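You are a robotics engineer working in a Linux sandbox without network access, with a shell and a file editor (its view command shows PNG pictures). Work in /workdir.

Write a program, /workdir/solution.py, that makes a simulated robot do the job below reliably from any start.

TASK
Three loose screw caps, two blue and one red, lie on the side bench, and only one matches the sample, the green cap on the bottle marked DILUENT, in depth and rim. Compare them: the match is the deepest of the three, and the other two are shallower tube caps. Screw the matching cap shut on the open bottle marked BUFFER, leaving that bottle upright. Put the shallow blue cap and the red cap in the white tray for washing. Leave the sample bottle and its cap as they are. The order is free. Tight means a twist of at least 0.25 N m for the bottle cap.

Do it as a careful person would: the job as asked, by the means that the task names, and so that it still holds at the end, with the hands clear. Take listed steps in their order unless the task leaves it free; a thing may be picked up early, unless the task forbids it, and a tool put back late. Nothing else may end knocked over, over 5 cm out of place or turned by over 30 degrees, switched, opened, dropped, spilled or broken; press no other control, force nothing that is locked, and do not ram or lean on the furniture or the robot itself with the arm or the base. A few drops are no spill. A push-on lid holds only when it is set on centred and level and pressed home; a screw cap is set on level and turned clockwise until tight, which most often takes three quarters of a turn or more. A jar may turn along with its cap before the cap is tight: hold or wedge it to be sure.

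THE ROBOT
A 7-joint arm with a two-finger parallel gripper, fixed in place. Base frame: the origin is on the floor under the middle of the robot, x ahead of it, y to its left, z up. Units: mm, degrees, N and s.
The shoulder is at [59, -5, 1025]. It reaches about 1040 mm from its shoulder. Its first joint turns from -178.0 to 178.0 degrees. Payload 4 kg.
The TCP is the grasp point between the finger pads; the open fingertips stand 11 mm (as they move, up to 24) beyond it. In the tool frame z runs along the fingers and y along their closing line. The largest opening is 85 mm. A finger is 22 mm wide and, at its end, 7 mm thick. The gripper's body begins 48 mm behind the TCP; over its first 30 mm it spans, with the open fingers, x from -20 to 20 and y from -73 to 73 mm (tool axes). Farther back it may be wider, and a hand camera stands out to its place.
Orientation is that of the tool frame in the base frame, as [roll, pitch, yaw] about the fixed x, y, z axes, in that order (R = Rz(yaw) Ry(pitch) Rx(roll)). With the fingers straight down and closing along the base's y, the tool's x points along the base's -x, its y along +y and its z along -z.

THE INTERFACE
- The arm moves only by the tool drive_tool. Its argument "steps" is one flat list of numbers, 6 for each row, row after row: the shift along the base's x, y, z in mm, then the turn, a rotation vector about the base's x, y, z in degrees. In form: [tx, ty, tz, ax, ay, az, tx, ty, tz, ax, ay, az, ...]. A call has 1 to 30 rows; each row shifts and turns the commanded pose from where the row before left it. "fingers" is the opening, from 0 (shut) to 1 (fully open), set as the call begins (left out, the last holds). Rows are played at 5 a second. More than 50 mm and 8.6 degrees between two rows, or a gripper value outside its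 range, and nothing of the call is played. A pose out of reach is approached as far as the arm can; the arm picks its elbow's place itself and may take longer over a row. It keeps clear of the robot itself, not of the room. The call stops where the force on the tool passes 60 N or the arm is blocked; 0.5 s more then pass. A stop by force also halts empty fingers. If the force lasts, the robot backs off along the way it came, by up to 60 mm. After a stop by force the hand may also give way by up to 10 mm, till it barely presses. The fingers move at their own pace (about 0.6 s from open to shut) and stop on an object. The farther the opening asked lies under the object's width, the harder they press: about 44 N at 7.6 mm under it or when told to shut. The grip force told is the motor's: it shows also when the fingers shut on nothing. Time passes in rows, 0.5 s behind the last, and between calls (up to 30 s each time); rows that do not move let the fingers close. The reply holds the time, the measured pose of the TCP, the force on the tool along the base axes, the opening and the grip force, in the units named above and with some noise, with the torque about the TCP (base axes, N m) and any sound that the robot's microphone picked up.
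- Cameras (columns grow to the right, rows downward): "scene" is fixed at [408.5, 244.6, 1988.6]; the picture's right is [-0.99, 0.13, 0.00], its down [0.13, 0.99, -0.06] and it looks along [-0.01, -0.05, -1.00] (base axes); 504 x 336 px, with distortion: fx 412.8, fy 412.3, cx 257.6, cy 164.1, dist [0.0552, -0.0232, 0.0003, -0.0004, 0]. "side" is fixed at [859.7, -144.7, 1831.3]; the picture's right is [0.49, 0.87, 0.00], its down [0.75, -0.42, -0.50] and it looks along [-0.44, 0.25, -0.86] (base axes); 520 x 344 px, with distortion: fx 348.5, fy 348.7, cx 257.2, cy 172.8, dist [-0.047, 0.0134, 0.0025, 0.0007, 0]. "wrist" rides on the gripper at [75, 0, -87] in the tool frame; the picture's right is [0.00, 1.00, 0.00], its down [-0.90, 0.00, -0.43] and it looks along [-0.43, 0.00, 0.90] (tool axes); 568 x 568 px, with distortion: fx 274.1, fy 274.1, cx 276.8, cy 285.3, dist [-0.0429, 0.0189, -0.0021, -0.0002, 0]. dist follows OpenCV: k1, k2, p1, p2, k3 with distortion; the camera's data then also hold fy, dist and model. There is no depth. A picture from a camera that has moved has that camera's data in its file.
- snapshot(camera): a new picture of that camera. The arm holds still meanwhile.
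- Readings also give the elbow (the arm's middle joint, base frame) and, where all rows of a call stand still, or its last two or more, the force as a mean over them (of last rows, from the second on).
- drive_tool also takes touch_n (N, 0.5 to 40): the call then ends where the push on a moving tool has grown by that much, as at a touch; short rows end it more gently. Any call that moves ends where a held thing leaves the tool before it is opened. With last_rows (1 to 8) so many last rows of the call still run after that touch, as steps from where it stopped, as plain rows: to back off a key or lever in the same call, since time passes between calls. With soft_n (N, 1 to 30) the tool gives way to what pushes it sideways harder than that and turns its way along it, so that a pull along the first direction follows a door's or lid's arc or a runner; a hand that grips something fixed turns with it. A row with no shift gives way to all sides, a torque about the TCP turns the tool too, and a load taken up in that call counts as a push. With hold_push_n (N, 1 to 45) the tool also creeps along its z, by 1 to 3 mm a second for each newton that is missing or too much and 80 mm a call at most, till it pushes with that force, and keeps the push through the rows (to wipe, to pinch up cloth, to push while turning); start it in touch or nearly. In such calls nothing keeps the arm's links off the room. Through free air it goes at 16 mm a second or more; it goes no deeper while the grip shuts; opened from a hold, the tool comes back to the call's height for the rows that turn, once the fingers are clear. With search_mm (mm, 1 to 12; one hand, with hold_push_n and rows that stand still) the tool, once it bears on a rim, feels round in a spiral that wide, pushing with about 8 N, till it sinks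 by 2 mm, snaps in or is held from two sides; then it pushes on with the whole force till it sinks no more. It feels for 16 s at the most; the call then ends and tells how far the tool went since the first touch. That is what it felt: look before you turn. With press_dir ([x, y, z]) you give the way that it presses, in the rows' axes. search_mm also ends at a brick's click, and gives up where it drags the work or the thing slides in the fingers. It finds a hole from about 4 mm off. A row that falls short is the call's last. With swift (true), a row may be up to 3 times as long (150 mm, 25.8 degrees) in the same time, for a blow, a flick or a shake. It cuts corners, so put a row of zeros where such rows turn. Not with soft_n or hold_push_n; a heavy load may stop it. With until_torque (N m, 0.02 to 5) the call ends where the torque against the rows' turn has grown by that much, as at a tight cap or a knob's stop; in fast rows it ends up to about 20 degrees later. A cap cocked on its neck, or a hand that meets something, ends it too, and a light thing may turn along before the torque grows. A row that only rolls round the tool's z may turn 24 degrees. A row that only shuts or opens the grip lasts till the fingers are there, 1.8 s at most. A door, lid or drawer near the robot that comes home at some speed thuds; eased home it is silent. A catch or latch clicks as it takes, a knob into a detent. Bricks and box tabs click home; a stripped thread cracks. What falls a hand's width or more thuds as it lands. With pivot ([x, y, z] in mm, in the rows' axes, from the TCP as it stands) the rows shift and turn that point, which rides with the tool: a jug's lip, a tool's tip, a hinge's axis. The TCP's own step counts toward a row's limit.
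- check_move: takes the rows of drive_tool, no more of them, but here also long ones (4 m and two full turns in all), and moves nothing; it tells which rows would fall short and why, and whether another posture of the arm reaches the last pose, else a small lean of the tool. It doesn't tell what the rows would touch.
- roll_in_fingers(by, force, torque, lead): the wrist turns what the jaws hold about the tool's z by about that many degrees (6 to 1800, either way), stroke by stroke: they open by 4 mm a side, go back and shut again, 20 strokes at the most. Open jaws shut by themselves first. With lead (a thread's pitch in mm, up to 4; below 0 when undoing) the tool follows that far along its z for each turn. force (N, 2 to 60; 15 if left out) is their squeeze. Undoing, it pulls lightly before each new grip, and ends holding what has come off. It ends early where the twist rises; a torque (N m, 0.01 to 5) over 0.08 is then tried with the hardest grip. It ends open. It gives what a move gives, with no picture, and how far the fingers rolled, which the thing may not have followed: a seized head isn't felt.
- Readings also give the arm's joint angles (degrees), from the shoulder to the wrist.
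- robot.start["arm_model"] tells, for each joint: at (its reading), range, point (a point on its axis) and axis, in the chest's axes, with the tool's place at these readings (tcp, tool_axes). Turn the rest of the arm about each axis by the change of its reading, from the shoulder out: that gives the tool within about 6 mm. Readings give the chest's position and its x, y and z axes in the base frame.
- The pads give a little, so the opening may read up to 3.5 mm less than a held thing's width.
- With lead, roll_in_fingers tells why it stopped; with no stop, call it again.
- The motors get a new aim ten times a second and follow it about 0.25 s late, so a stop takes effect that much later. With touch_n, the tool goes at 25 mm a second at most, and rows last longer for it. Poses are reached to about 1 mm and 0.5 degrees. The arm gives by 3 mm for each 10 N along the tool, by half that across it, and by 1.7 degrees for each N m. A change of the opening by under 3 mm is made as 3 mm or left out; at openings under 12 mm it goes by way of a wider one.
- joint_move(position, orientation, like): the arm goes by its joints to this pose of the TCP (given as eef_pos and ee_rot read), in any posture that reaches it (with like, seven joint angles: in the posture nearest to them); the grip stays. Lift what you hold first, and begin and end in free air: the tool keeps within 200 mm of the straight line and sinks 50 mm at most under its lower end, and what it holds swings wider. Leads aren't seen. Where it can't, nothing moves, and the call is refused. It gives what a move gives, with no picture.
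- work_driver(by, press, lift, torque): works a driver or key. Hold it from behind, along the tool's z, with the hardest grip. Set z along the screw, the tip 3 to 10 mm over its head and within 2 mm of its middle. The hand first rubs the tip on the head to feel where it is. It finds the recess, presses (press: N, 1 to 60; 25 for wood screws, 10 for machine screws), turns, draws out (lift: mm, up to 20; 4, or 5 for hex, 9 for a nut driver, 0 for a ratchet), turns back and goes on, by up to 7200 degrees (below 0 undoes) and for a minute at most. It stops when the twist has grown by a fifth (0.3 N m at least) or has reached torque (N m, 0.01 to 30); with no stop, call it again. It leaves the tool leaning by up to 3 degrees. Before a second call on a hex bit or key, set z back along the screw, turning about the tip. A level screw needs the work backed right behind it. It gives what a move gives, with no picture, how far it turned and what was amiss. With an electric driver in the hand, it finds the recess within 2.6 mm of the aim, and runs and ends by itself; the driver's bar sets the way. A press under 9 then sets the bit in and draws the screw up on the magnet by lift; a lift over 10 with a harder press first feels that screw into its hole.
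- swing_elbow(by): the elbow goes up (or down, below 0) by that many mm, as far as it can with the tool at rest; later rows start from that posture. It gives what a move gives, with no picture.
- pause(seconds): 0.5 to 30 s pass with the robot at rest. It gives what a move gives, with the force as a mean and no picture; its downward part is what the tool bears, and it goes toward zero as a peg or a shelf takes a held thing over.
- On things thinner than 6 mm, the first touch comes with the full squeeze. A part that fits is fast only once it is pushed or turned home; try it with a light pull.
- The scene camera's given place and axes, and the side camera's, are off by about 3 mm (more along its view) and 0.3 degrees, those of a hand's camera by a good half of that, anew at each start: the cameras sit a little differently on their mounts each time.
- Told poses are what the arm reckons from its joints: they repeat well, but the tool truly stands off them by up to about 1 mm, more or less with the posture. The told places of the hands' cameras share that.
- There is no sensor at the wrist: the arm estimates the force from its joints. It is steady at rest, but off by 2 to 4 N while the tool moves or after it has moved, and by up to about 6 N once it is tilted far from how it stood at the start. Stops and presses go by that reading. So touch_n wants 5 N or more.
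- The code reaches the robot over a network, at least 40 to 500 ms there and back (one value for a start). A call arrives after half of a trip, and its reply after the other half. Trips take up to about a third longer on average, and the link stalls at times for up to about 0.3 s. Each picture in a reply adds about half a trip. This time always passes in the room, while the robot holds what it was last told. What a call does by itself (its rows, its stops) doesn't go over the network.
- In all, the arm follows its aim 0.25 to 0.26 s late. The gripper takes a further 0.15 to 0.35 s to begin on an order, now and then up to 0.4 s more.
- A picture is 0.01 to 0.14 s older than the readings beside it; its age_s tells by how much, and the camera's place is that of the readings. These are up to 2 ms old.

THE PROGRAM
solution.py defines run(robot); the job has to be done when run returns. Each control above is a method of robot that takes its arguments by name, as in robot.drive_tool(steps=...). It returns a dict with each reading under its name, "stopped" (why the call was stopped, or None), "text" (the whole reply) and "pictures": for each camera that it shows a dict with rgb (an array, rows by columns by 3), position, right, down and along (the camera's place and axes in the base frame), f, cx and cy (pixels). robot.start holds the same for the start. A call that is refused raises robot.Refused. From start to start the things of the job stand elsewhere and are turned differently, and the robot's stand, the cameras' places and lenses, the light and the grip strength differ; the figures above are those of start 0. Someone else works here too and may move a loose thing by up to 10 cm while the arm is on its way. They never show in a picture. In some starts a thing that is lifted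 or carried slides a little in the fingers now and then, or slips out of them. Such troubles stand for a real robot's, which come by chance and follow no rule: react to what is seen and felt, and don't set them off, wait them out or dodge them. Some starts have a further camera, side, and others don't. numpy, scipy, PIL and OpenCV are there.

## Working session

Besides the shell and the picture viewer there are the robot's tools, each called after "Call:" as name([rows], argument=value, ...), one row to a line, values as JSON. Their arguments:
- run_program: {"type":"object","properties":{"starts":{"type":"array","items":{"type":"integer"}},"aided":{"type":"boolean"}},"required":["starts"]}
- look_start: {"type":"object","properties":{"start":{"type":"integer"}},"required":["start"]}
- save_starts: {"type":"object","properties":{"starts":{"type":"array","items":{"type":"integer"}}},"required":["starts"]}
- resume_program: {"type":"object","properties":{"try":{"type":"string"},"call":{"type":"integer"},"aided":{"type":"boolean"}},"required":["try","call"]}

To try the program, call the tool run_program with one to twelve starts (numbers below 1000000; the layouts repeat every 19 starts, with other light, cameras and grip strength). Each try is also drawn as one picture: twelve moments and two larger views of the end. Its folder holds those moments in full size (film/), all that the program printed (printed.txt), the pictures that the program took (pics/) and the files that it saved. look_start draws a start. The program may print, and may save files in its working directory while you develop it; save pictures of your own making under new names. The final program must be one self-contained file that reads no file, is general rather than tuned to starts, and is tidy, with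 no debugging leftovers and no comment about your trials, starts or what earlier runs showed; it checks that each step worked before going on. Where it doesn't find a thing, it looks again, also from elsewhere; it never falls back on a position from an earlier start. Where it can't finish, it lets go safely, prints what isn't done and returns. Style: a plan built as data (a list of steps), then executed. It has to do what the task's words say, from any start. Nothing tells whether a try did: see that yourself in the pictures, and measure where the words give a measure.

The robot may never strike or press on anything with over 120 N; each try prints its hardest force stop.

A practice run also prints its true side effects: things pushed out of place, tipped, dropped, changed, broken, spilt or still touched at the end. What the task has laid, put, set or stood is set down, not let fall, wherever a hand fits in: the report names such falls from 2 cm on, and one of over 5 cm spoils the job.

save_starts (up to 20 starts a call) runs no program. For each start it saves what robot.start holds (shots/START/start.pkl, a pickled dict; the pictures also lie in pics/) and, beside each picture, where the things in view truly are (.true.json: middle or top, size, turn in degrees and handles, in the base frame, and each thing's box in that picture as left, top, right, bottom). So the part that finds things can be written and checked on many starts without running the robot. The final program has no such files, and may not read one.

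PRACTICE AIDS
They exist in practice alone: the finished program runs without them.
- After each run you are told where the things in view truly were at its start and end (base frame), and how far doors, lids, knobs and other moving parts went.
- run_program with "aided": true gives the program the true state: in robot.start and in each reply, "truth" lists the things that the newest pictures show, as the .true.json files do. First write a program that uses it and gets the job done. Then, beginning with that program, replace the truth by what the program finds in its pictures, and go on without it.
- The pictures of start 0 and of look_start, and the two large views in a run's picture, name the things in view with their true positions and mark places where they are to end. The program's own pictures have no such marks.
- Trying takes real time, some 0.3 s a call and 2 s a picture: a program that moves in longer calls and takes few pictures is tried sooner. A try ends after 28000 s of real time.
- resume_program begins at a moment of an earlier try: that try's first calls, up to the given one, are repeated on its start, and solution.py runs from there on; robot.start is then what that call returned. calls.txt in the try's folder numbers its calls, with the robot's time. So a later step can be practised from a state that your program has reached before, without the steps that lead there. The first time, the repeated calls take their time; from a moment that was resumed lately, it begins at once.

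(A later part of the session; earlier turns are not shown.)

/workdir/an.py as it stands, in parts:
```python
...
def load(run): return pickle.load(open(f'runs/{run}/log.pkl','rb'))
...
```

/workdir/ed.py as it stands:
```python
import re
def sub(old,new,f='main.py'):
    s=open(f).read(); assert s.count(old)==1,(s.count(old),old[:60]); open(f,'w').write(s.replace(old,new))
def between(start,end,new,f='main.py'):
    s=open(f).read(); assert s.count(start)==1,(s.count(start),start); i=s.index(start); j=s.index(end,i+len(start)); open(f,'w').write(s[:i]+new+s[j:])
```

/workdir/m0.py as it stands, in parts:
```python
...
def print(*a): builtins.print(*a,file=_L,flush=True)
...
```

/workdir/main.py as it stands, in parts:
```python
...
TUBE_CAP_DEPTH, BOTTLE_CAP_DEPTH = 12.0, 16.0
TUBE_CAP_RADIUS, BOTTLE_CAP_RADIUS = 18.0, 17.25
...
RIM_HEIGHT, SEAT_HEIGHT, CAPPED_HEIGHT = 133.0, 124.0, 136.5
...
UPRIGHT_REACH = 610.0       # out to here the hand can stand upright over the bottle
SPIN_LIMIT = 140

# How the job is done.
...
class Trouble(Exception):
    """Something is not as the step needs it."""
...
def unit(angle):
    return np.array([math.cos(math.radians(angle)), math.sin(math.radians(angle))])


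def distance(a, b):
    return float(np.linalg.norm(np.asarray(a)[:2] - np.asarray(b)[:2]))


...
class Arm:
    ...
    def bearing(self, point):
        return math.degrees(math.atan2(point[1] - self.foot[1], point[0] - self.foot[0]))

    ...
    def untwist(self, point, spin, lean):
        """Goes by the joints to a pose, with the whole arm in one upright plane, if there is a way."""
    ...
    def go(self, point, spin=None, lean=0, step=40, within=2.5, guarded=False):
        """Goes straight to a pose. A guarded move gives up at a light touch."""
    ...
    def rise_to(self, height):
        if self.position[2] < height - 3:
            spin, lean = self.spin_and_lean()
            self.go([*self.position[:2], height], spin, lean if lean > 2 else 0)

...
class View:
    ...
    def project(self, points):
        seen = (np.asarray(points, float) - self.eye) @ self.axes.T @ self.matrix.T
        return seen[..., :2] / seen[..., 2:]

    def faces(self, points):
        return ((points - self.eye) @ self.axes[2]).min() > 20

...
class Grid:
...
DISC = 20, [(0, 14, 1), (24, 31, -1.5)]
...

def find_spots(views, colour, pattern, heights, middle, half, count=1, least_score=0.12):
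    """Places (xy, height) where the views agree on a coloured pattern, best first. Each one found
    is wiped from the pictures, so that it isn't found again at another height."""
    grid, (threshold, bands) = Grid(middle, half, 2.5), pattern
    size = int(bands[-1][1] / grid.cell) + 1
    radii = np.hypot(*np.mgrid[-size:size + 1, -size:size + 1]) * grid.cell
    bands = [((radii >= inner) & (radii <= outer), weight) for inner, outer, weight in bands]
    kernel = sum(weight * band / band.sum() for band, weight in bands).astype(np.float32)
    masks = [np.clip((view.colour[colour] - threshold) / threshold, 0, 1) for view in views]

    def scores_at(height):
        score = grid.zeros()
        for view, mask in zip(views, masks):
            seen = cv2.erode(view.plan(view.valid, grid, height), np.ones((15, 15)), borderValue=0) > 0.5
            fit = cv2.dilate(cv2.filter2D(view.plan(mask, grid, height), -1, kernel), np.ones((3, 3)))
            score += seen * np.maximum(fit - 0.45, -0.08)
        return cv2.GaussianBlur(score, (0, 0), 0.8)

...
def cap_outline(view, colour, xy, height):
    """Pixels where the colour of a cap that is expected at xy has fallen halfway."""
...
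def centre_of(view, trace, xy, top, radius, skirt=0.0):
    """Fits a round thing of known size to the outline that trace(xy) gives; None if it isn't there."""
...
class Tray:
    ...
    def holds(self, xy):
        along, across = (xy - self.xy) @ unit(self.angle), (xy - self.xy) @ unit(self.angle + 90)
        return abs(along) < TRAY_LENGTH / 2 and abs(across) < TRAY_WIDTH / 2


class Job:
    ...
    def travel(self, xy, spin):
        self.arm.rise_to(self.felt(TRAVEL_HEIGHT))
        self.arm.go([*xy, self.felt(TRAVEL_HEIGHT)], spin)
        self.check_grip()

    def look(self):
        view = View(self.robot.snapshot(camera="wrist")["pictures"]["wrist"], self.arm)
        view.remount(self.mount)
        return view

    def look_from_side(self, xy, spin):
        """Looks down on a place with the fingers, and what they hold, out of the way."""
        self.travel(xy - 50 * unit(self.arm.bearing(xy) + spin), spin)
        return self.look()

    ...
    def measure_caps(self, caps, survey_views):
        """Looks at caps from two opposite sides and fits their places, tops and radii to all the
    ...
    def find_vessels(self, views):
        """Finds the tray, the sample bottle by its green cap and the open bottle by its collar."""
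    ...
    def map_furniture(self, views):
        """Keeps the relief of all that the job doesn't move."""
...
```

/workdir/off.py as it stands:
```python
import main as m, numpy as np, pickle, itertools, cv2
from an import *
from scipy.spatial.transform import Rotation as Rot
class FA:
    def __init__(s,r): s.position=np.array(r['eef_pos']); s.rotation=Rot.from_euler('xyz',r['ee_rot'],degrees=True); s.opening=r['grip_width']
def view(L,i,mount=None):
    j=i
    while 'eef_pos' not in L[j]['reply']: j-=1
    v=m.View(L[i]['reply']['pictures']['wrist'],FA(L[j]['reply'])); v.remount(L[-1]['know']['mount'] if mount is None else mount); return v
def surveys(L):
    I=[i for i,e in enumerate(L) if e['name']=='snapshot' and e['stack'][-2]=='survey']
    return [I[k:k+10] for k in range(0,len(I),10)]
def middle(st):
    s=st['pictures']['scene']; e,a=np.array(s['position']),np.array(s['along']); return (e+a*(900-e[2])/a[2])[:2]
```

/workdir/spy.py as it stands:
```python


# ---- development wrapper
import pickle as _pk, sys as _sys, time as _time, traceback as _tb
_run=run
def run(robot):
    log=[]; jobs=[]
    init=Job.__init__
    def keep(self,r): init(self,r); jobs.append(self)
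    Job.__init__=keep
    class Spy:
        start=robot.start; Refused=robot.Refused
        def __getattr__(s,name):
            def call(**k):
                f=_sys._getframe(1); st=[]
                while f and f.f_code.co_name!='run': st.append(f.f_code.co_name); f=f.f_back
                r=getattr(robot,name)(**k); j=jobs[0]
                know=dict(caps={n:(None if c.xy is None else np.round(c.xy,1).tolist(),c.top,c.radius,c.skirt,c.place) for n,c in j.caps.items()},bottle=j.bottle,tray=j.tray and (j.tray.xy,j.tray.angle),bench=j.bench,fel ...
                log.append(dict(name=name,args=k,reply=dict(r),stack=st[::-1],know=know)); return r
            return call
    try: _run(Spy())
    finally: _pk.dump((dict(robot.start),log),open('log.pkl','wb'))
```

```bash
cd /workdir && sed -n 330,760p main.py
```

```text
    """Places (xy, height) where the views agree on a coloured pattern, best first. Each one found
    is wiped from the pictures, so that it isn't found again at another height."""
    grid, (threshold, bands) = Grid(middle, half, 2.5), pattern
    size = int(bands[-1][1] / grid.cell) + 1
    radii = np.hypot(*np.mgrid[-size:size + 1, -size:size + 1]) * grid.cell
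    bands = [((radii >= inner) & (radii <= outer), weight) for inner, outer, weight in bands]
    kernel = sum(weight * band / band.sum() for band, weight in bands).astype(np.float32)
    masks = [np.clip((view.colour[colour] - threshold) / threshold, 0, 1) for view in views]

    def scores_at(height):
        score = grid.zeros()
        for view, mask in zip(views, masks):
            seen = cv2.erode(view.plan(view.valid, grid, height), np.ones((15, 15)), borderValue=0) > 0.5
            fit = cv2.dilate(cv2.filter2D(view.plan(mask, grid, height), -1, kernel), np.ones((3, 3)))
            score += seen * np.maximum(fit - 0.45, -0.08)
        return cv2.GaussianBlur(score, (0, 0), 0.8)

    spots = []
    while len(spots) < count:
        scores = np.array([scores_at(height) for height in heights])
        level, row, column = np.unravel_index(scores.argmax(), scores.shape)
        if scores[level, row, column] < least_score:
            break
        xy, height = grid.xy((column, row)), heights[level]
        spots.append((xy, height))
        outline = np.array([[*xy + 25 * unit(angle), height + up] for angle in range(0, 360, 30) for up in (-14, 8)])
        for view, mask in zip(views, masks):
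            if view.faces(outline):
                cv2.fillConvexPoly(mask, cv2.convexHull(view.project(outline).astype(np.int32)), 0)
    return spots


def cap_outline(view, colour, xy, height):
    """Pixels where the colour of a cap that is expected at xy has fallen halfway."""
    radii, outline = np.arange(4, 36, 0.25), []
    for pixels, values in view.spokes(colour, xy, height, radii):
        inner = np.median(values[:20])
        faded = np.flatnonzero(values < 0.4 * inner)
        if inner < 30 or not len(faded) or not 24 <= faded[0] <= len(radii) - 10:
            continue
        edge = faded[0]
        half = (np.median(values[edge - 18:edge - 6]) + values[edge:edge + 16].min()) / 2
        last = np.flatnonzero(values[:edge + 8] >= half)[-1]
        if last < edge + 7:
            share = (values[last] - half) / (values[last] - values[last + 1])
            outline.append(pixels[last] + share * (pixels[last + 1] - pixels[last]))
    return np.reshape(outline, (-1, 2))


def collar_outline(view, xy, height):
    """Pixels along the middle of the open bottle's blue collar, which is expected round xy."""
    outline = []
    for pixels, values in view.spokes("blue", xy, height, COLLAR_RADIUS + np.arange(-6, 6.1, 0.25)):
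        peak, base = values.max(), max(values[0], values[-1])
        if peak - base > 18 and base < 0.55 * peak:
            outline.append(np.average(pixels, axis=0, weights=np.maximum(values - (peak + base) / 2, 0)))
    return np.reshape(outline, (-1, 2))


def held_outline(view, colour):
    """Pixels on the near and the far edge of the cap between the fingers."""
    column, row = view.project(view.position + view.rotation.apply([0, 0, 14])).astype(int)
    tint = cv2.GaussianBlur(view.colour[colour] / np.exp(view.light), (0, 0), 1.2)
    outline = []
    for at, way in itertools.product(range(column - 15, column + 16, 2), (-1, 1)):
        rows = row + way * np.arange(90)
        faded = np.flatnonzero(tint[rows, at] < 0.17)
        if len(faded) and 8 < faded[0] < 80:
            rows = rows[faded[0] - 6:faded[0] + 6]
            light = view.rgb[rows, at] ** 2.2
            inside, outside = light[:3].mean(0), light[-3:].mean(0)
            cover = (light[3:-3] - outside) @ (inside - outside) / (((inside - outside) ** 2).sum() + 1)
            outline.append([at, rows[0] + way * (np.clip(cover, 0, 1).sum() + 2.5)])
    return np.reshape(outline, (-1, 2))


def outline_misfit(view, pixels, xy, top, radius, skirt):
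    """How far each pixel's ray passes from an upright cylinder that hangs `skirt` below `top`."""
    upper = view.hit(pixels, top)
    along = view.hit(pixels, top - skirt) - upper
    share = np.clip(((xy - upper) * along).sum(1) / np.maximum((along ** 2).sum(1), 1e-9), 0, 1)
    return np.linalg.norm(upper + share[:, None] * along - xy, axis=1) - radius


def centre_of(view, trace, xy, top, radius, skirt=0.0):
    """Fits a round thing of known size to the outline that trace(xy) gives; None if it isn't there."""
    for least in (15, 20, 28):
        pixels = trace(xy)
        if len(pixels) < least:
            return None
        fit = least_squares(lambda at: outline_misfit(view, pixels, at, top, radius, skirt), xy,
                            loss="soft_l1", f_scale=0.4)
        xy = fit.x
    return xy if np.median(np.abs(fit.fun)) < 1.5 else None


def find_tray(views, height, middle, half, cell, angles):
    """The best fit of the tray's rim, a thin bright rectangle, as (score, xy, angle)."""
    grid = Grid(middle, half, cell)
    total, count = grid.zeros(), grid.zeros()
    for view in views:
        seen = (view.plan(view.valid, grid, height) > 0.99).astype(np.float32)
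        light = view.plan(view.light, grid, height)
        total += seen * (light - masked_blur(light, seen, 8 / cell))
        count += seen
    mean = cv2.GaussianBlur(total / np.maximum(count, 1), (0, 0), 0.8 / cell)

    def shifted(image, offset):
        return cv2.warpAffine(image, np.column_stack([np.eye(2), -offset / cell]), grid.shape)

    def sides(image, across, length, apart):
        def smear(source, span):
            return cv2.blur(source, tuple(int(n) | 1 for n in across[::-1] * span / cell))

        line = smear(image, 14)
        ridge = np.tanh((line - np.maximum(shifted(line, 4 * across), shifted(line, -4 * across))) / 0.05)
        side = smear(ridge, length - 20)
        return [shifted(side, across * apart / 2), shifted(side, -across * apart / 2)]

    fits = []
    for angle in angles:
        turn = cv2.getRotationMatrix2D((grid.shape[0] / 2,) * 2, float(angle), 1)
        image = cv2.warpAffine(mean, turn, grid.shape)
        four = np.array(sides(image, np.array([1, 0]), TRAY_WIDTH, TRAY_LENGTH)
                        + sides(image, np.array([0, 1]), TRAY_LENGTH, TRAY_WIDTH))
        _, score, _, at = cv2.minMaxLoc((four.mean(0) + four.min(0)) / 2)
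        fits.append((score, grid.xy(cv2.invertAffineTransform(turn) @ [*at, 1]), float(angle)))
    return max(fits, key=lambda fit: fit[0])


def find_relief(views, bench, middle, half):
    """Points (x, y, z) above the bench at which the fine detail of the views agrees."""
    grid, heights = Grid(middle, half, 3.0), bench + np.arange(-10, 270, 5.0)
    details = []
    for view in views:
        detail = masked_blur(view.light, view.valid, 1) - masked_blur(view.light, view.valid, 3)
        detail /= np.sqrt(masked_blur(detail ** 2, view.valid, 4) + 0.012 ** 2)
        mask = cv2.erode(view.valid, np.ones((7, 7)))
        details.append(np.dstack([detail * mask, mask]))
    scores = []
    for height in heights:
        plans = np.array([view.plan(detail, grid, height) for view, detail in zip(views, details)])
        values, count = plans[..., 0], plans[..., 1].sum(0)
        agreement = (values.sum(0) ** 2 - (values ** 2).sum(0)) / (count * (count - 1) + 3)
        scores.append(cv2.blur(agreement * (count > 2.5), (5, 5)))
    tops = heights[np.argmax(scores, axis=0)]
    rows, columns = np.nonzero((np.max(scores, axis=0) > 0.25) & (tops > bench + 8))
    return np.column_stack([grid.xy(np.column_stack([columns, rows])), tops[rows, columns]])


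# ---------------------------------------------------------------------------------- keeping clear

def disc_points(xy, radius, top):
    offsets = np.mgrid[-radius:radius:3.0, -radius:radius:3.0].reshape(2, -1).T
    offsets = offsets[np.linalg.norm(offsets, axis=1) <= radius]
    return np.column_stack([xy + offsets, np.full(len(offsets), top)])


def crowding(gaps):
    """A cost that grows steeply as points come nearer than 25 mm."""
    return float((np.clip(1 - gaps / 25, 0, 1) ** 4).sum())


def hand_crowding(obstacles, position, yaw, opening):
    """The cost of lowering the upright hand to a position among the obstacles' tops."""
    boxes = [(-11, 11, opening / 2 + 14, -23),      # back, front, half width, height over the TCP
             (-18, 18, opening / 2 + 30, 18),
             (-20, 20, 73, 60),
             (-55, 98, 20, 85),
             (-40, 40, 40, 95),
             (0, 78, 48, 145)]
    x = (obstacles[:, :2] - position[:2]) @ unit(yaw)
    y = np.abs((obstacles[:, :2] - position[:2]) @ unit(yaw + 90))
    gaps = [np.linalg.norm(np.maximum([np.maximum(back - x, x - front), y - half,
                                       position[2] + height - obstacles[:, 2]], 0), axis=0)
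            for back, front, half, height in boxes]
    return crowding(np.min(gaps, axis=0))


def path_crowding(obstacles, start, end):
    """The cost of carrying the bottle low from start to end."""
    offsets, way = obstacles[:, :2] - start, end - start
    share = np.clip(offsets @ way / (way @ way), 0, 1)
    return crowding(np.linalg.norm(offsets - share[:, None] * way, axis=1) - BOTTLE_RADIUS - 5)


# ---------------------------------------------------------------------------------- the job

@dataclass(eq=False)
class Cap:
    colour: str
    xy: np.ndarray = None
    top: float = None
    radius: float = TUBE_CAP_RADIUS
    skirt: float = 3.0              # how much of its side is bright enough to show its colour
    depth: float = TUBE_CAP_DEPTH
    place: str = "unknown"          # or "bench", "hand", "tray", "bottle"


@dataclass
class Tray:
    xy: np.ndarray
    angle: float

    def holds(self, xy):
        along, across = (xy - self.xy) @ unit(self.angle), (xy - self.xy) @ unit(self.angle + 90)
        return abs(along) < TRAY_LENGTH / 2 and abs(across) < TRAY_WIDTH / 2


class Job:
    """What is known of the bench, and the steps that change it."""

    def __init__(self, robot):
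        self.robot, self.arm = robot, Arm(robot)
        self.caps = {"red": Cap("red"), "shallow": Cap("blue"), "matching": Cap("blue")}
        self.tray = self.bottle = self.sample = None
        self.bottle_home = None                 # set while the bottle stands away from its place
        self.bench = USUAL_BENCH_HEIGHT         # as the camera sees it
        self.felt_above_seen = 0.0
        self.mount = np.zeros(6)
        self.relief = np.zeros((0, 3))
        self.standing_places = []               # known to be on the bench
        self.held = self.grip_height = self.picked_at = None
        self.surveys = 0
        self.calibrated = self.compared = self.tight = False

        scene = robot.start["pictures"]["scene"]
        eye, along = np.array(scene["position"]), np.array(scene["along"])
        self.middle = (eye + along * (self.bench - eye[2]) / along[2])[:2]

    # ------------------------------------------------------------------ getting about

    def felt(self, height):
        """The arm's height for a height over the bench."""
        return self.bench + self.felt_above_seen + height

    def travel(self, xy, spin):
        self.arm.rise_to(self.felt(TRAVEL_HEIGHT))
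        self.arm.go([*xy, self.felt(TRAVEL_HEIGHT)], spin)
        self.check_grip()

    def look(self):
        view = View(self.robot.snapshot(camera="wrist")["pictures"]["wrist"], self.arm)
        view.remount(self.mount)
        return view

    def look_from_side(self, xy, spin):
        """Looks down on a place with the fingers, and what they hold, out of the way."""
        self.travel(xy - 50 * unit(self.arm.bearing(xy) + spin), spin)
        return self.look()

    def obstacles(self, near, leave_out=None):
        """Tops of what stands near a place; the relief knows the furniture, the rest is tracked."""
        discs = [(cap.xy, 18, cap.top) for cap in self.caps.values() if cap.place in ("bench", "tray")]
        for xy in (self.bottle, self.sample):
            if xy is not None:
                discs += [(xy, BOTTLE_RADIUS, self.bench + SHOULDER_HEIGHT), (xy, 18, self.bench + CAPPED_HEIGHT)]
        points = np.vstack([self.relief] + [disc_points(*disc) for disc in discs
                                            if leave_out is None or distance(disc[0], leave_out) > 5])
        return points[np.linalg.norm(points[:, :2] - near, axis=1) < 300]

    def freest_spin(self, position, opening, sweep=0):
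        """The spin at which the hand has most room, also while it turns clockwise by `sweep`."""
        obstacles, bearing = self.obstacles(position[:2], position), self.arm.bearing(position)

        def cost(spin):
            return 0.001 * abs(spin) + max(hand_crowding(obstacles, position, bearing + spin - turn, opening)
                                           for turn in range(0, sweep + 1, 9))

        return min(range(sweep - SPIN_LIMIT, SPIN_LIMIT + 1, 10), key=cost)

    # ------------------------------------------------------------------ finding things

    def survey(self):
        """Sweeps the bench with the wrist camera, each time from other places, and finds everything."""
        arm = self.arm
        spin, spread = ((90, 8.5), (-90, 8.5), (90, 10.5), (-90, 10.5))[self.surveys % 4]
        arm.rise_to(self.bench + 335)
        if not self.surveys:
            arm.untwist([*arm.foot + 440 * unit(arm.bearing(arm.position)), self.bench + 345], spin, 8)
        self.surveys += 1
        views = []
        for index in range(14):
            radius, height, lean = ((440, 345, 8), (520, 335, 16))[index % 2]
            bearing = arm.bearing(self.middle) + spread * (index - 6.5)
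            arm.go([*arm.foot + radius * unit(bearing), self.bench + height], spin, lean)
            views.append(self.look())

        self.measure_caps(self.find_caps(views), views)
        self.find_vessels(views)
        for cap in self.caps.values():
            if cap.place == "bench" and self.tray and self.tray.holds(cap.xy):
                cap.place = "tray"
        self.map_furniture(views)

    def find_caps(self, views):
        """Follows each cap that isn't held to where it lies now; returns those to be measured."""
        to_measure = []
        for colour in ("red", "blue"):
            caps = [cap for cap in self.caps.values() if cap.colour == colour and cap is not self.held]
            heights = self.bench + np.arange(12, 140, 20)
            spots = find_spots(views, colour, DISC, heights, self.middle, 600, len(caps), least_score=0.8)
            order = min(itertools.permutations(caps, len(spots)),
                        key=lambda order: sum(distance(cap.xy, xy) for cap, (xy, _) in zip(order, spots)
                                              if cap.xy is not None))
            for cap in caps:
                if cap not in order and cap.place != "bottle":
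                    cap.place = "unknown"
            for cap, (xy, height) in zip(order, spots):
                if cap.place == "bottle" and height > self.bench + 85:
                    spots = find_spots(views, colour, DISC, [cap.top - 2], xy, 80)
                    self.note_bottle(spots[0][0] if spots else xy)
                elif self.compared and cap.place in ("bench", "tray") and distance(cap.xy, xy) < 8:
                    cap.place = "bench"
                else:
                    cap.xy, cap.top, cap.place = xy, height + 2, "bench"
                    to_measure.append(cap)
        return to_measure

    def measure_caps(self, caps, survey_views):
        """Looks at caps from two opposite sides and fits their places, tops and radii to all the
        views. The first time, the camera's mount is fitted with them."""
        if not caps:
            return
        views = list(survey_views)
        for index, cap in enumerate(caps):
            for spin in ((90, -90), (-90, 90))[index % 2]:
                self.travel(cap.xy, spin)
                views.append(self.look())
                spots = find_spots(views[-1:], cap.colour, DISC, [cap.top - 2], cap.xy, 50)
                if not spots or distance(spots[0][0], cap.xy) > 12:
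                    cap.place = "unknown"
                    raise Trouble(f"a {cap.colour} cap is no longer where it was seen")

        first = np.concatenate([self.mount] + [[*cap.xy, cap.top, cap.radius, cap.skirt] for cap in caps])
        firmness = np.array([0.35, 0.35, 1.5, 3.5, 3.5, 3.5]) * (100 if self.calibrated else 1)

        def misfit(values):
            errors = [(values[:6] - self.mount) * firmness, 0.3 * (values[10::5] - 3)]
            for view, outlines in zip(views, traces):
                view.remount(values)
                for pixels, cap in zip(outlines, values[6:].reshape(-1, 5)):
                    if len(pixels) >= 35:
                        nearness = 250 / np.linalg.norm(view.eye - cap[:3])
                        errors.append(nearness * outline_misfit(view, pixels, cap[:2], *cap[2:]))
            return np.concatenate(errors)

        fit = first
        for _ in range(2):
            traces = [[cap_outline(view, cap.colour, values[:2], values[2] - 2)
                       for cap, values in zip(caps, fit[6:].reshape(-1, 5))] for view in views]
            fit = least_squares(misfit, fit, loss="soft_l1", f_scale=0.4).x
            misfit(fit)
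        self.mount = fit[:6]
        for cap, values in zip(caps, fit[6:].reshape(-1, 5)):
            cap.xy, (cap.top, cap.radius, cap.skirt) = values[:2], values[2:]
        if not self.calibrated:
            self.bench = min(cap.top for cap in caps) - TUBE_CAP_DEPTH
            self.calibrated = len(caps) == len(self.caps)

    def find_vessels(self, views):
        """Finds the tray, the sample bottle by its green cap and the open bottle by its collar."""
        height = self.bench + TRAY_HEIGHT
        _, xy, angle = find_tray(views, height, self.middle, 600, 1.5, np.arange(0, 180, 2.0))
        score, xy, angle = find_tray(views, height, xy, 110, 1.0, angle + np.arange(-3, 3.1, 0.5))
        self.tray = Tray(xy, angle) if score > 0.5 else None

        spots = find_spots(views, "green", DISC, [self.bench + CAPPED_HEIGHT - 4], self.middle, 600)
        self.sample = spots[0][0] if spots else None

        if self.caps["matching"].place != "bottle":
            spots = find_spots(views, "blue", RING, [self.bench + COLLAR_HEIGHT], self.middle, 600)
            self.bottle = spots[0][0] if spots else None
            self.tight = False

    def map_furniture(self, views):
        """Keeps the relief of all that the job doesn't move."""
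        movable = [(cap.xy, 28) for cap in self.caps.values() if cap.place in ("bench", "tray")]
        if self.bottle is not None:
            movable.append((self.bottle, BOTTLE_RADIUS + 12))
        self.relief = find_relief(views, self.bench, self.middle, 520)
        for xy, radius in movable:
            self.relief = self.relief[np.linalg.norm(self.relief[:, :2] - xy, axis=1) > radius]
        self.standing_places += [xy for xy, _ in movable] + ([self.tray.xy] if self.tray else [])

    def sight_cap(self, view, cap):
        """Where a view shows a cap, which has to be near its known place."""
        spots = find_spots([view], cap.colour, DISC, [cap.top - 2], cap.xy, 50)
        xy = None
        if spots and distance(spots[0][0], cap.xy) < 15:
            xy = centre_of(view, lambda at: cap_outline(view, cap.colour, at, cap.top - 2),
                           spots[0][0], cap.top, cap.radius, cap.skirt)
        if xy is None:
            raise Trouble(f"a {cap.colour} cap is not where it should be")
        return xy

    def sight_collar(self, view):
        height = self.bench + COLLAR_HEIGHT
        xy = centre_of(view, lambda at: collar_outline(view, at, height), self.bottle, height, COLLAR_RADIUS)
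        if xy is None:
            raise Trouble("the open bottle is not where it should be")
        return xy

    def sight_bottle(self):
        """Finds the bottle's axis from two opposite sides, so that the camera's errors cancel."""
        if self.bottle is None:
            raise Trouble("the bottle was not found")
        cap, seen = self.caps["matching"], []
        for spin in (-90, 90):
            view = self.look_from_side(self.bottle, spin)
            seen.append(self.sight_cap(view, cap) if cap.place == "bottle" else self.sight_collar(view))
        if distance(*seen) > 7:
            raise Trouble("two looks disagree on where the bottle is")
        self.note_bottle(np.mean(seen, axis=0))

    def note_bottle(self, xy):
        self.bottle = xy
        if self.caps["matching"].place == "bottle":
            self.caps["matching"].xy = xy

    def compare_caps(self):
        """The caps stand on one bench, so the deepest is the one with the highest top."""
        if any(cap.place == "unknown" for cap in self.caps.values()):
            raise Trouble("not all three caps were found")
        shallow, deep = sorted((self.caps["shallow"], self.caps["matching"]), key=lambda cap: cap.top)
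        red = self.caps["red"]
        lead = deep.top - max(shallow.top, red.top)
        if not 2 < lead < 8 or abs(shallow.top - red.top) > 2:
            self.calibrated = False
            raise Trouble("the caps' depths are not clear")
        deep.depth = BOTTLE_CAP_DEPTH
```

```bash
cd /workdir && cat main.py spy.py > solution.py
```

```text
(no output)
```

Call:
run_program(starts=[9,6,1], aided=true)

```text
start 9: the program ran to its end; ended at 394 s after 201 calls; force stops 0; side effects: none; picture: runs/024_start9/film.png
truly, at the start (base frame, mm): buffer bottle middle [442.0, 292.0, 966.0], turned 4.0 degrees; tall tube cap middle [559.0, -64.0, 906.0], turned -135.0 degrees; reagent reservoir middle [283.0, 249.0, 921.0], turned 32.0 degrees; tall tube cap middle [559.0, 50.0, 906.0], turned -135.0 degrees; diluent bottle middle [707.0, 31.0, 966.0], turned -125.0 degrees; stirrer plate heat dial middle [515.0, 183.0, 950.0], turned to 270.0 degrees (shut 270.0, open 0.0); tall tube middle [392.0, 371.0, 959.0], turned -135.0 degrees; bottle cap middle [445.0, 78.0, 908.0], turned -135.0 degrees; stirrer plate stir dial middle [579.0, 119.0, 950.0], turned to 0.0 degrees (shut 0.0, open 180.0); tall tube stand middle [353.0, 410.0, 925.0], turned -135.0 degrees; tall tube middle [315.0, 449.0, 959.0], turned -135.0 degrees; stirrer plate middle [647.0, 251.0, 950.0], turned -45.0 degrees; bottle cap middle [707.0, 31.0, 1028.0], turned -125.0 degrees; conical flask middle [502.0, 474.0, 972.0], turned -45.0 degrees
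truly, at the end (base frame, mm): buffer bottle middle [439.0, 290.0, 966.0], turned -80.0 degrees; tall tube cap middle [304.0, 261.0, 910.0], turned -96.0 degrees; reagent reservoir middle [283.0, 249.0, 921.0], turned 32.0 degrees; tall tube cap middle [263.0, 235.0, 910.0], turned -147.0 degrees; diluent bottle middle [707.0, 31.0, 966.0], turned -125.0 degrees; bench cleaner bottle middle [198.0, 580.0, 1012.0], turned -65.0 degrees; tall tube middle [315.0, 449.0, 959.0], turned -135.0 degrees; tall tube middle [392.0, 371.0, 959.0], turned -135.0 degrees; bottle cap middle [439.0, 290.0, 1029.0], turned 36.0 degrees; tall tube stand middle [353.0, 410.0, 925.0], turned -135.0 degrees; measuring cylinder middle [445.0, 615.0, 1025.0], turned -45.0 degrees; sponge middle [120.0, 403.0, 916.0]; conical flask middle [502.0, 474.0, 972.0], turned -45.0 degrees; lab beaker middle [305.0, 730.0, 947.0], turned -135.0 degrees
truly, parts that move: stirrer plate heat dial turns from 270 (shut) to 0 (open) degrees: 270 at the start, 270 to 270 on the way, 270 at the end; stirrer plate stir dial turns from 0 (shut) to 180 (open) degrees: 0 at the start, 0 to 0 on the way, 0 at the end; lab balance tare button slides from 0 (shut) to 2 (open) mm: -0 at the start, -0 to -0 on the way, -0 at the end; bench cleaner bottle trigger turns from 0 (shut) to 20 (open) degrees: -0 at the start, -0 to -0 on the way, -0 at the end
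The cap took a twist of about 0.36 N m.
Done.

start 6: the program ran to its end; ended at 961 s after 506 calls; force stops 0; side effects: none; picture: runs/024_start6/film.png
truly, at the start (base frame, mm): buffer bottle middle [591.0, 508.0, 966.0], turned -147.0 degrees; tall tube cap middle [665.0, 113.0, 906.0], turned -135.0 degrees; reagent reservoir middle [347.0, 527.0, 921.0], turned -150.0 degrees; tall tube cap middle [665.0, 226.0, 906.0], turned -135.0 degrees; diluent bottle middle [963.0, 246.0, 966.0], turned 16.0 degrees; bottle cap middle [551.0, 255.0, 908.0], turned -135.0 degrees; stirrer plate heat dial middle [621.0, 360.0, 950.0], turned to 270.0 degrees (shut 270.0, open 0.0); stirrer plate stir dial middle [685.0, 296.0, 950.0], turned to 0.0 degrees (shut 0.0, open 180.0)
truly, at the end (base frame, mm): buffer bottle middle [592.0, 507.0, 966.0], turned 126.0 degrees; tall tube cap middle [369.0, 538.0, 910.0], turned -116.0 degrees; reagent reservoir middle [347.0, 527.0, 921.0], turned -150.0 degrees; tall tube cap middle [328.0, 515.0, 910.0], turned -17.0 degrees; diluent bottle middle [963.0, 246.0, 966.0], turned 16.0 degrees; sponge middle [226.0, 580.0, 916.0]; bench cleaner bottle trigger middle [291.0, 784.0, 1080.0], turned to -0.0 degrees (shut 0.0, open 20.0); bench cloth middle [78.0, 753.0, 901.0], its own corners [[74.0, 897.0, 901.0], [-63.0, 754.0, 901.0], [80.0, 617.0, 901.0], [217.0, 759.0, 901.0]], 100% lying open; bench cleaner bottle middle [304.0, 757.0, 1012.0], turned -65.0 degrees
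truly, parts that move: stirrer plate heat dial turns from 270 (shut) to 0 (open) degrees: 270 at the start, 270 to 270 on the way, 270 at the end; stirrer plate stir dial turns from 0 (shut) to 180 (open) degrees: 0 at the start, 0 to 0 on the way, 0 at the end; bench cleaner bottle trigger turns from 0 (shut) to 20 (open) degrees: -0 at the start, -0 to -0 on the way, -0 at the end; lab balance tare button slides from 0 (shut) to 2 (open) mm: -0 at the start, -0 to -0 on the way, -0 at the end
The cap took a twist of about 0.29 N m.
Trying to look over the bench: a place is out of reach.
Trying to screw the matching cap on the bottle: the bottle was not found.
Trying to screw the matching cap on the bottle: the bottle was not found.
Trying to look over the bench: a blue cap is no longer where it was seen.
Trying to look over the bench: a place is out of reach.
Trying to screw the matching cap on the bottle: the bottle was not found.
Trying to screw the matching cap on the bottle: the bottle was not found.
Trying to look over the bench: a place is out of reach.
Not done: screw the matching cap on the bottle; tighten the cap.

start 1: the program ran to its end; ended at 320 s after 191 calls; force stops 0; side effects: none; picture: runs/024_start1/film.png
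truly, at the start (base frame, mm): buffer bottle middle [385.0, 332.0, 966.0], turned 111.0 degrees; tall tube cap middle [559.0, 148.0, 906.0], turned -135.0 degrees; reagent reservoir middle [275.0, 507.0, 921.0], turned 62.0 degrees; tall tube cap middle [559.0, 262.0, 906.0], turned -135.0 degrees; diluent bottle middle [665.0, 119.0, 966.0], turned 33.0 degrees; bottle cap middle [445.0, 290.0, 908.0], turned -135.0 degrees; bottle cap middle [665.0, 119.0, 1028.0], turned 33.0 degrees; stirrer plate stir dial middle [579.0, 331.0, 950.0], turned to 0.0 degrees (shut 0.0, open 180.0); stirrer plate heat dial middle [515.0, 395.0, 950.0], turned to 270.0 degrees (shut 270.0, open 0.0)
truly, at the end (base frame, mm): buffer bottle middle [383.0, 326.0, 966.0], turned 26.0 degrees; tall tube cap middle [286.0, 528.0, 910.0], turned -16.0 degrees; reagent reservoir middle [275.0, 507.0, 921.0], turned 62.0 degrees; tall tube cap middle [264.0, 484.0, 910.0], turned 13.0 degrees; diluent bottle middle [665.0, 119.0, 966.0], turned 33.0 degrees; sponge middle [120.0, 615.0, 916.0]; bench cleaner bottle trigger middle [185.0, 820.0, 1080.0], turned to -0.0 degrees (shut 0.0, open 20.0); bench cleaner bottle middle [198.0, 792.0, 1012.0], turned -65.0 degrees; bench cloth middle [-28.0, 789.0, 901.0], its own corners [[-32.0, 932.0, 901.0], [-169.0, 790.0, 901.0], [-25.0, 652.0, 901.0], [111.0, 795.0, 901.0]], 100% lying open
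truly, parts that move: stirrer plate stir dial turns from 0 (shut) to 180 (open) degrees: 0 at the start, 0 to 0 on the way, 0 at the end; stirrer plate heat dial turns from 270 (shut) to 0 (open) degrees: 270 at the start, 270 to 270 on the way, 270 at the end; lab balance tare button slides from 0 (shut) to 2 (open) mm: -0 at the start, -0 to -0 on the way, -0 at the end; bench cleaner bottle trigger turns from 0 (shut) to 20 (open) degrees: -0 at the start, -0 to -0 on the way, -0 at the end
The cap took a twist of about 0.36 N m.
Done.
```

```bash
cd /workdir && python an.py 024_start6; echo; python - <<'E'
from an import *
st,L=load('024_start6')
prev=None
for i,e in enumerate(L):
    k=e['know']; s=str({n:(c[0],None if c[1] is None else round(c[1],1),c[4]) for n,c in k['caps'].items()})+str(None if k['bottle'] is None else np.round(k['bottle']))
    if s!=prev and i>180 and i<330: print(i,e['stack'][-3:],s)
    prev=s
E
```

```text
recover 0 42; put_in_tray 43 88; screw_on 89 141; tighten 142 181; return_bottle 182 200; recover 201 503; 
186 ['carry_bottle', 'set_opening', 'drive'] {'red': ([329.0, 516.3], 917.1, 'tray'), 'shallow': ([370.0, 538.9], 917.1, 'tray'), 'matching': ([475.3, 405.0], 1037.6, 'bottle')}[475. 405.]
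197 ['travel', 'go', 'drive'] {'red': ([329.0, 516.3], 917.1, 'tray'), 'shallow': ([370.0, 538.9], 917.1, 'tray'), 'matching': ([592.1, 508.6], 1037.6, 'bottle')}[592. 509.]
201 ['rise_to', 'go', 'drive'] {'red': ([329.0, 516.3], 917.1, 'tray'), 'shallow': ([370.0, 538.9], 917.1, 'tray'), 'matching': ([592.3, 507.0], 1037.6, 'bottle')}[592. 507.]
232 ['survey', 'go', 'drive'] {'red': ([329.0, 516.3], 917.1, 'bench'), 'shallow': ([370.0, 538.9], 917.1, 'bench'), 'matching': ([1049.3, -9.1], np.float64(955.1), 'bench')}[592. 507.]
260 ['survey', 'go', 'drive'] {'red': ([329.0, 516.3], 917.1, 'tray'), 'shallow': ([370.0, 538.9], 917.1, 'tray'), 'matching': ([1049.3, -9.1], np.float64(955.1), 'unknown')}None
319 ['travel', 'go', 'drive'] {'red': ([329.0, 516.3], 917.1, 'bench'), 'shallow': ([370.0, 538.9], 917.1, 'bench'), 'matching': ([589.3, 510.9], np.float64(1035.1), 'bench')}None
321 ['rise_to', 'go', 'drive'] {'red': ([329.0, 516.3], 917.1, 'bench'), 'shallow': ([370.0, 538.9], 917.1, 'bench'), 'matching': ([589.3, 510.9], np.float64(1035.1), 'unknown')}None
```

View /workdir/runs/024_start6/film.png

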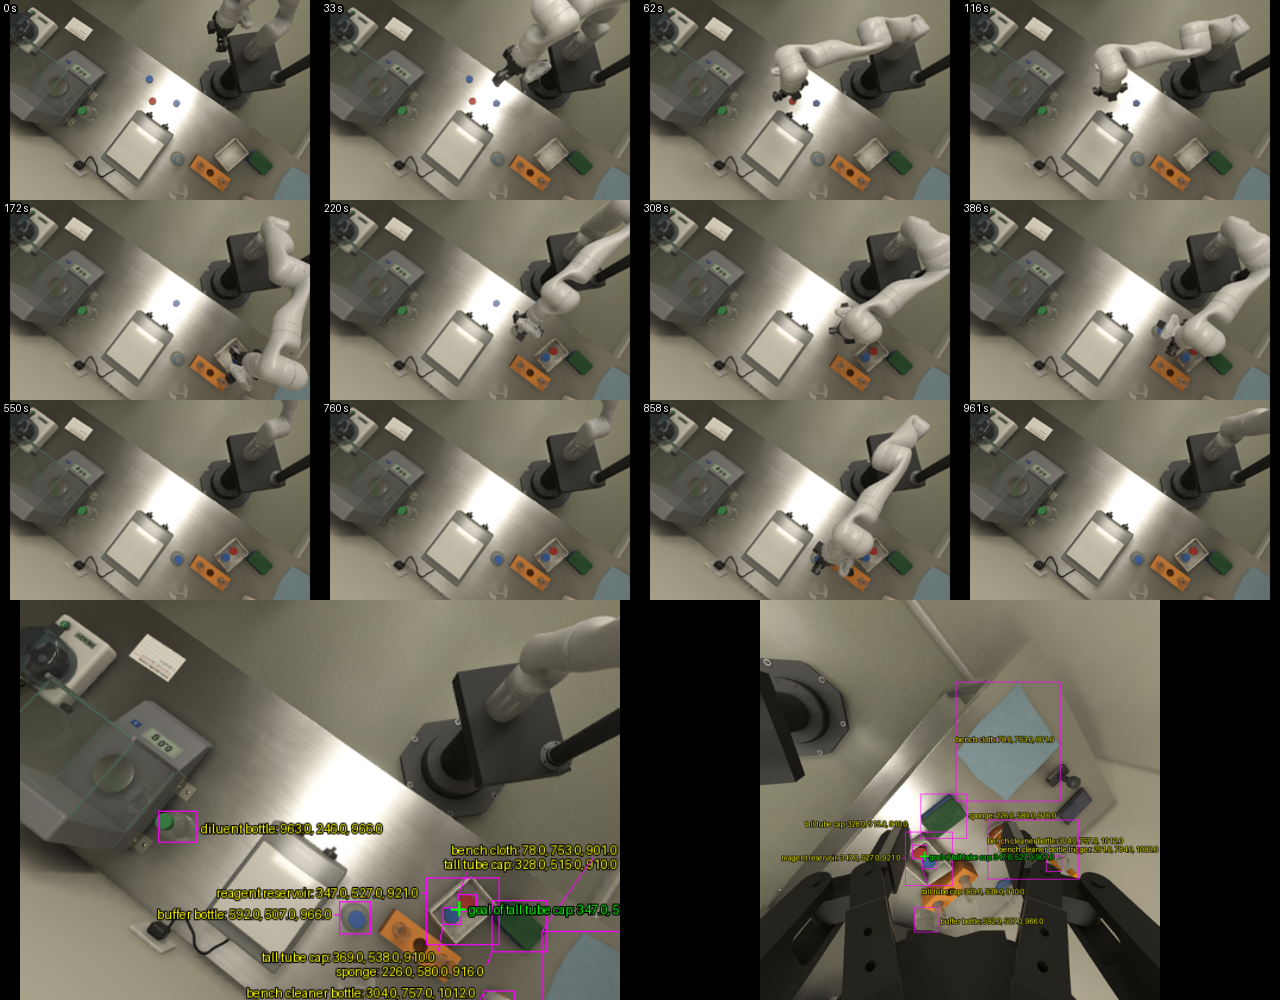

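```bash
cd /workdir && cat > t15.py <<'E'
from off import *
st,L=load('024_start6')
I=[i for i,e in enumerate(L) if e['name']=='snapshot' and e['stack'][-2]=='survey']
I=I[14:28]; print(I)
V=[view(L,i) for i in I]
ims=[]
for i,v in zip(I,V):
    p=np.array([592,507,1036.])
    px=v.project(p) if v.faces(p[None]) else np.array([-99,-99])
    c,r=px.astype(int)
    ok=0<=c<568 and 0<=r<568
    print(i,px.round(), ok and v.valid[r,c], ok and v.colour['blue'][r,c].round(), ok and v.rgb[r,c].round())
    im=cv2.cvtColor((v.rgb*(0.5+0.5*v.valid[...,None])).astype(np.uint8),cv2.COLOR_RGB2BGR)
    cv2.circle(im,(int(c),int(r)),26,(0,255,255),1)
    ims.append(cv2.resize(im,(320,320),interpolation=cv2.INTER_AREA))
cv2.imwrite('v/a.png',np.vstack([np.hstack(ims[2:6]),np.hstack(ims[6:10]),np.hstack(ims[10:14])]))
E
python t15.py
```

```text
[204, 207, 209, 211, 213, 215, 217, 219, 221, 223, 225, 227, 229, 231]
204 [423. 574.] False False False
207 [438. 602.] False False False
209 [330. 536.] 0.0 -1.0 [34. 34. 33.]
211 [339. 533.] 0.0 -0.0 [31. 31. 31.]
213 [244. 486.] 0.0 -4.0 [26. 26. 25.]
215 [263. 461.] 0.0 130.0 [ 64. 106. 194.]
217 [169. 413.] 0.0 -2.0 [26. 26. 25.]
219 [202. 365.] 0.0 -3.0 [45. 42. 42.]
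221 [ 99. 306.] 1.0 127.0 [ 58. 101. 185.]
223 [157. 227.] 1.0 129.0 [ 57. 101. 186.]
225 [ 39. 129.] 1.0 127.0 [ 56.  99. 183.]
227 [137. -17.] False False False
229 [   3. -212.] False False False
231 [ 202. -604.] False False False
```

View /workdir/v/a.png

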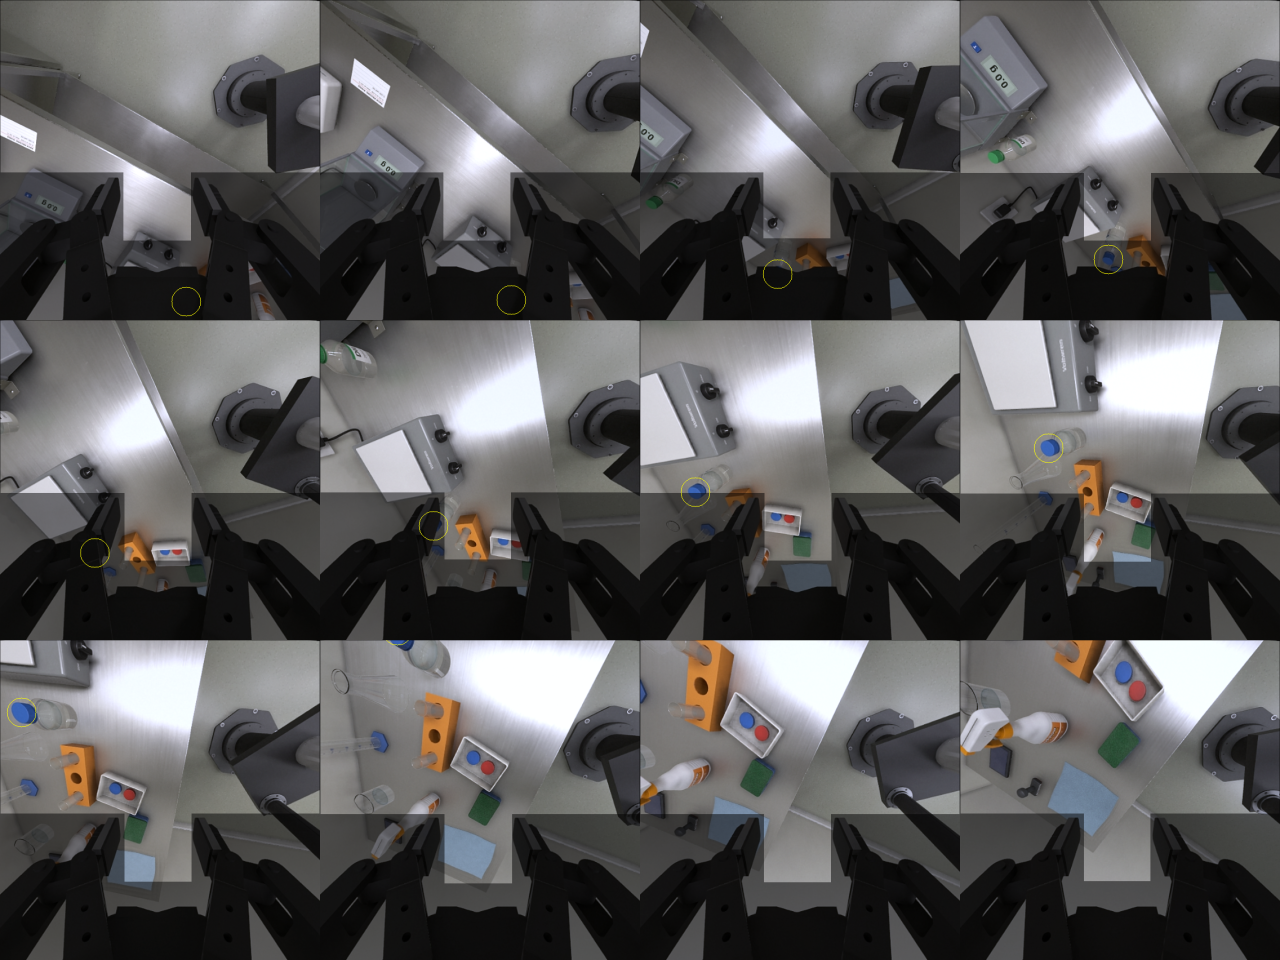

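```bash
cd /workdir && cp main.py main_v1.py && cat > p2.py <<'E'
from ed import *
sub('''def find_spots(views, colour, pattern, heights, middle, half, count=1, least_score=0.12):
    """Places (xy, height) where the views agree on a coloured pattern, best first. Each one found
    is wiped from the pictures, so that it isn't found again at another height."""''',
'''def find_spots(views, colour, pattern, heights, middle, half, count=1, least_score=0.12, known=()):
    """Places (xy, height) where the views agree on a coloured pattern, best first. Each one known
    or found is wiped from the pictures, so that it isn't found again at another height."""''')
between('''    spots = []
    while len(spots) < count:''','''def cap_outline''','''    def wipe(xy, height):
        outline = np.array([[*xy + 25 * unit(angle), height + up] for angle in range(0, 360, 30) for up in (-14, 8)])
        for view, mask in zip(views, masks):
            if view.faces(outline):
                cv2.fillConvexPoly(mask, cv2.convexHull(view.project(outline).astype(np.int32)), 0)

    for spot in known:
        wipe(*spot)
    spots = []
    while len(spots) < count:
        scores = np.array([scores_at(height) for height in heights])
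        level, row, column = np.unravel_index(scores.argmax(), scores.shape)
        if scores[level, row, column] < least_score:
            break
        spots.append((grid.xy((column, row)), heights[level]))
        wipe(*spots[-1])
    return spots


def spot_near(views, cap, within):
    """Where the views show a cap near its known place, or None."""
    spots = find_spots(views, cap.colour, DISC, [cap.top - 2], cap.xy, 50)
    return spots[0][0] if spots and distance(spots[0][0], cap.xy) < within else None


''')
between('''    def survey(self):''','''    def measure_caps''','''    def sweep(self):
        """Views of the whole bench: looking along it, then outward. No two sweeps running are alike."""
        arm, views = self.arm, []
        along, spread = ((90, 8.5), (-90, 8.5), (90, 10.5), (-90, 10.5))[self.sweeps % 4]
        stations = [(index - 6.5, along, *((440, 345, 8), (520, 335, 16))[index % 2]) for index in range(14)]
        stations += [(index, 0, 540, 335, 24) for index in np.arange(5, -6, -2)]
        arm.rise_to(self.bench + 335)
        if not self.sweeps:
            arm.untwist([*arm.foot + 440 * unit(arm.bearing(arm.position)), self.bench + 345], along, 8)
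        self.sweeps += 1
        for aside, spin, radius, height, lean in stations:
            xy = arm.foot + radius * unit(arm.bearing(self.middle) + spread * aside)
            arm.go([*xy, self.bench + height], spin, lean)
            views.append(self.look())
        return views

    def survey(self):
        """Finds everything anew."""
        views = self.sweep()
        for cap in self.caps.values():
            if cap.place in SET_DOWN and (not self.compared or spot_near(views, cap, 8) is None):
                cap.place = "unknown"
        self.measure_caps(self.find_caps(views, "red") + self.find_caps(views, "blue"), views)
        self.find_vessels(views)
        for cap in self.caps.values():
            if cap.place in ("bench", "tray") and self.tray:
                cap.place = "tray" if self.tray.holds(cap.xy) else "bench"
        self.map_furniture(views)

    def find_caps(self, views, colour):
        """Finds the lost caps of a colour; returns those that have to be measured."""
        caps = [cap for cap in self.caps.values() if cap.colour == colour]
        lost = [cap for cap in caps if cap.place == "unknown"]
        known = [(cap.xy, cap.top - 2) for cap in caps if cap.place in SET_DOWN]
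        spots = find_spots(views, colour, DISC, self.bench + np.arange(12, 140, 20), self.middle, 600,
                           len(lost), least_score=0.8, known=known)
        spots = [spot for spot in spots if self.arm.radius(spot[0]) < CAP_REACH]
        order = min(itertools.permutations(lost, len(spots)),
                    key=lambda order: sum(distance(cap.xy, xy) for cap, (xy, _) in zip(order, spots)
                                          if cap.xy is not None))
        for cap, (xy, height) in zip(order, spots):
            cap.xy, cap.top, cap.place = xy, height + 2, "bench"
            if cap.depth == BOTTLE_CAP_DEPTH and cap.top > self.bench + CAPPED_HEIGHT - 10:
                cap.top, cap.place = self.bench + CAPPED_HEIGHT, "bottle"
                self.bottle = xy
        return [cap for cap in order if cap.place == "bench"]

''')
sub('''                self.travel(cap.xy, spin)
                views.append(self.look())
                spots = find_spots(views[-1:], cap.colour, DISC, [cap.top - 2], cap.xy, 50)
                if not spots or distance(spots[0][0], cap.xy) > 12:
''','''                views.append(self.look_from_side(cap.xy, spin, 50 if self.held or cap.top > self.bench + 60 else 0))
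                if spot_near(views[-1:], cap, 12) is None:
''')
sub('''            cap.xy, (cap.top, cap.radius, cap.skirt) = values[:2], values[2:]
''','''            cap.xy, (cap.top, cap.radius, cap.skirt) = values[:2], values[2:]
            if abs(cap.radius - TUBE_CAP_RADIUS) > 3:
                cap.place = "unknown"
                raise Trouble(f"a {cap.colour} thing is not of a cap's size")
''')
sub('''    def look_from_side(self, xy, spin):''','''    def look_from_side(self, xy, spin, aside=50):''')
sub('''xy - 50 * unit(self.arm.bearing(xy) + spin)''','''xy - aside * unit(self.arm.bearing(xy) + spin)''')
sub('''        spots = find_spots([view], cap.colour, DISC, [cap.top - 2], cap.xy, 50)
        xy = None
        if spots and distance(spots[0][0], cap.xy) < 15:
            xy = centre_of(view, lambda at: cap_outline(view, cap.colour, at, cap.top - 2),
                           spots[0][0], cap.top, cap.radius, cap.skirt)
''','''        xy = spot_near([view], cap, 15)
        if xy is not None:
            xy = centre_of(view, lambda at: cap_outline(view, cap.colour, at, cap.top - 2),
                           xy, cap.top, cap.radius, cap.skirt)
''')
sub('self.surveys = 0','self.sweeps = 0')
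sub('''SPIN_LIMIT = 140
''','''CAP_REACH = 820.0           # out to here it can take a cap off the bench
SPIN_LIMIT = 140
''')
sub('''@dataclass(eq=False)
class Cap:''','''SET_DOWN = ("bench", "tray", "bottle")


@dataclass(eq=False)
class Cap:''')
sub('''# or "bench", "hand", "tray", "bottle"''','''# or "hand", or one of SET_DOWN''')
E
python p2.py && sed -i "s/e\['stack'\]\[-2\]=='survey'/e['stack'][-2]=='sweep'/; s/I\[k:k+10\] for k in range(0,len(I),10)/I[k:k+20] for k in range(0,len(I),20)/" off.py && python -c "import main" && cat main.py spy.py > solution.py
```

```text
(no output)
```

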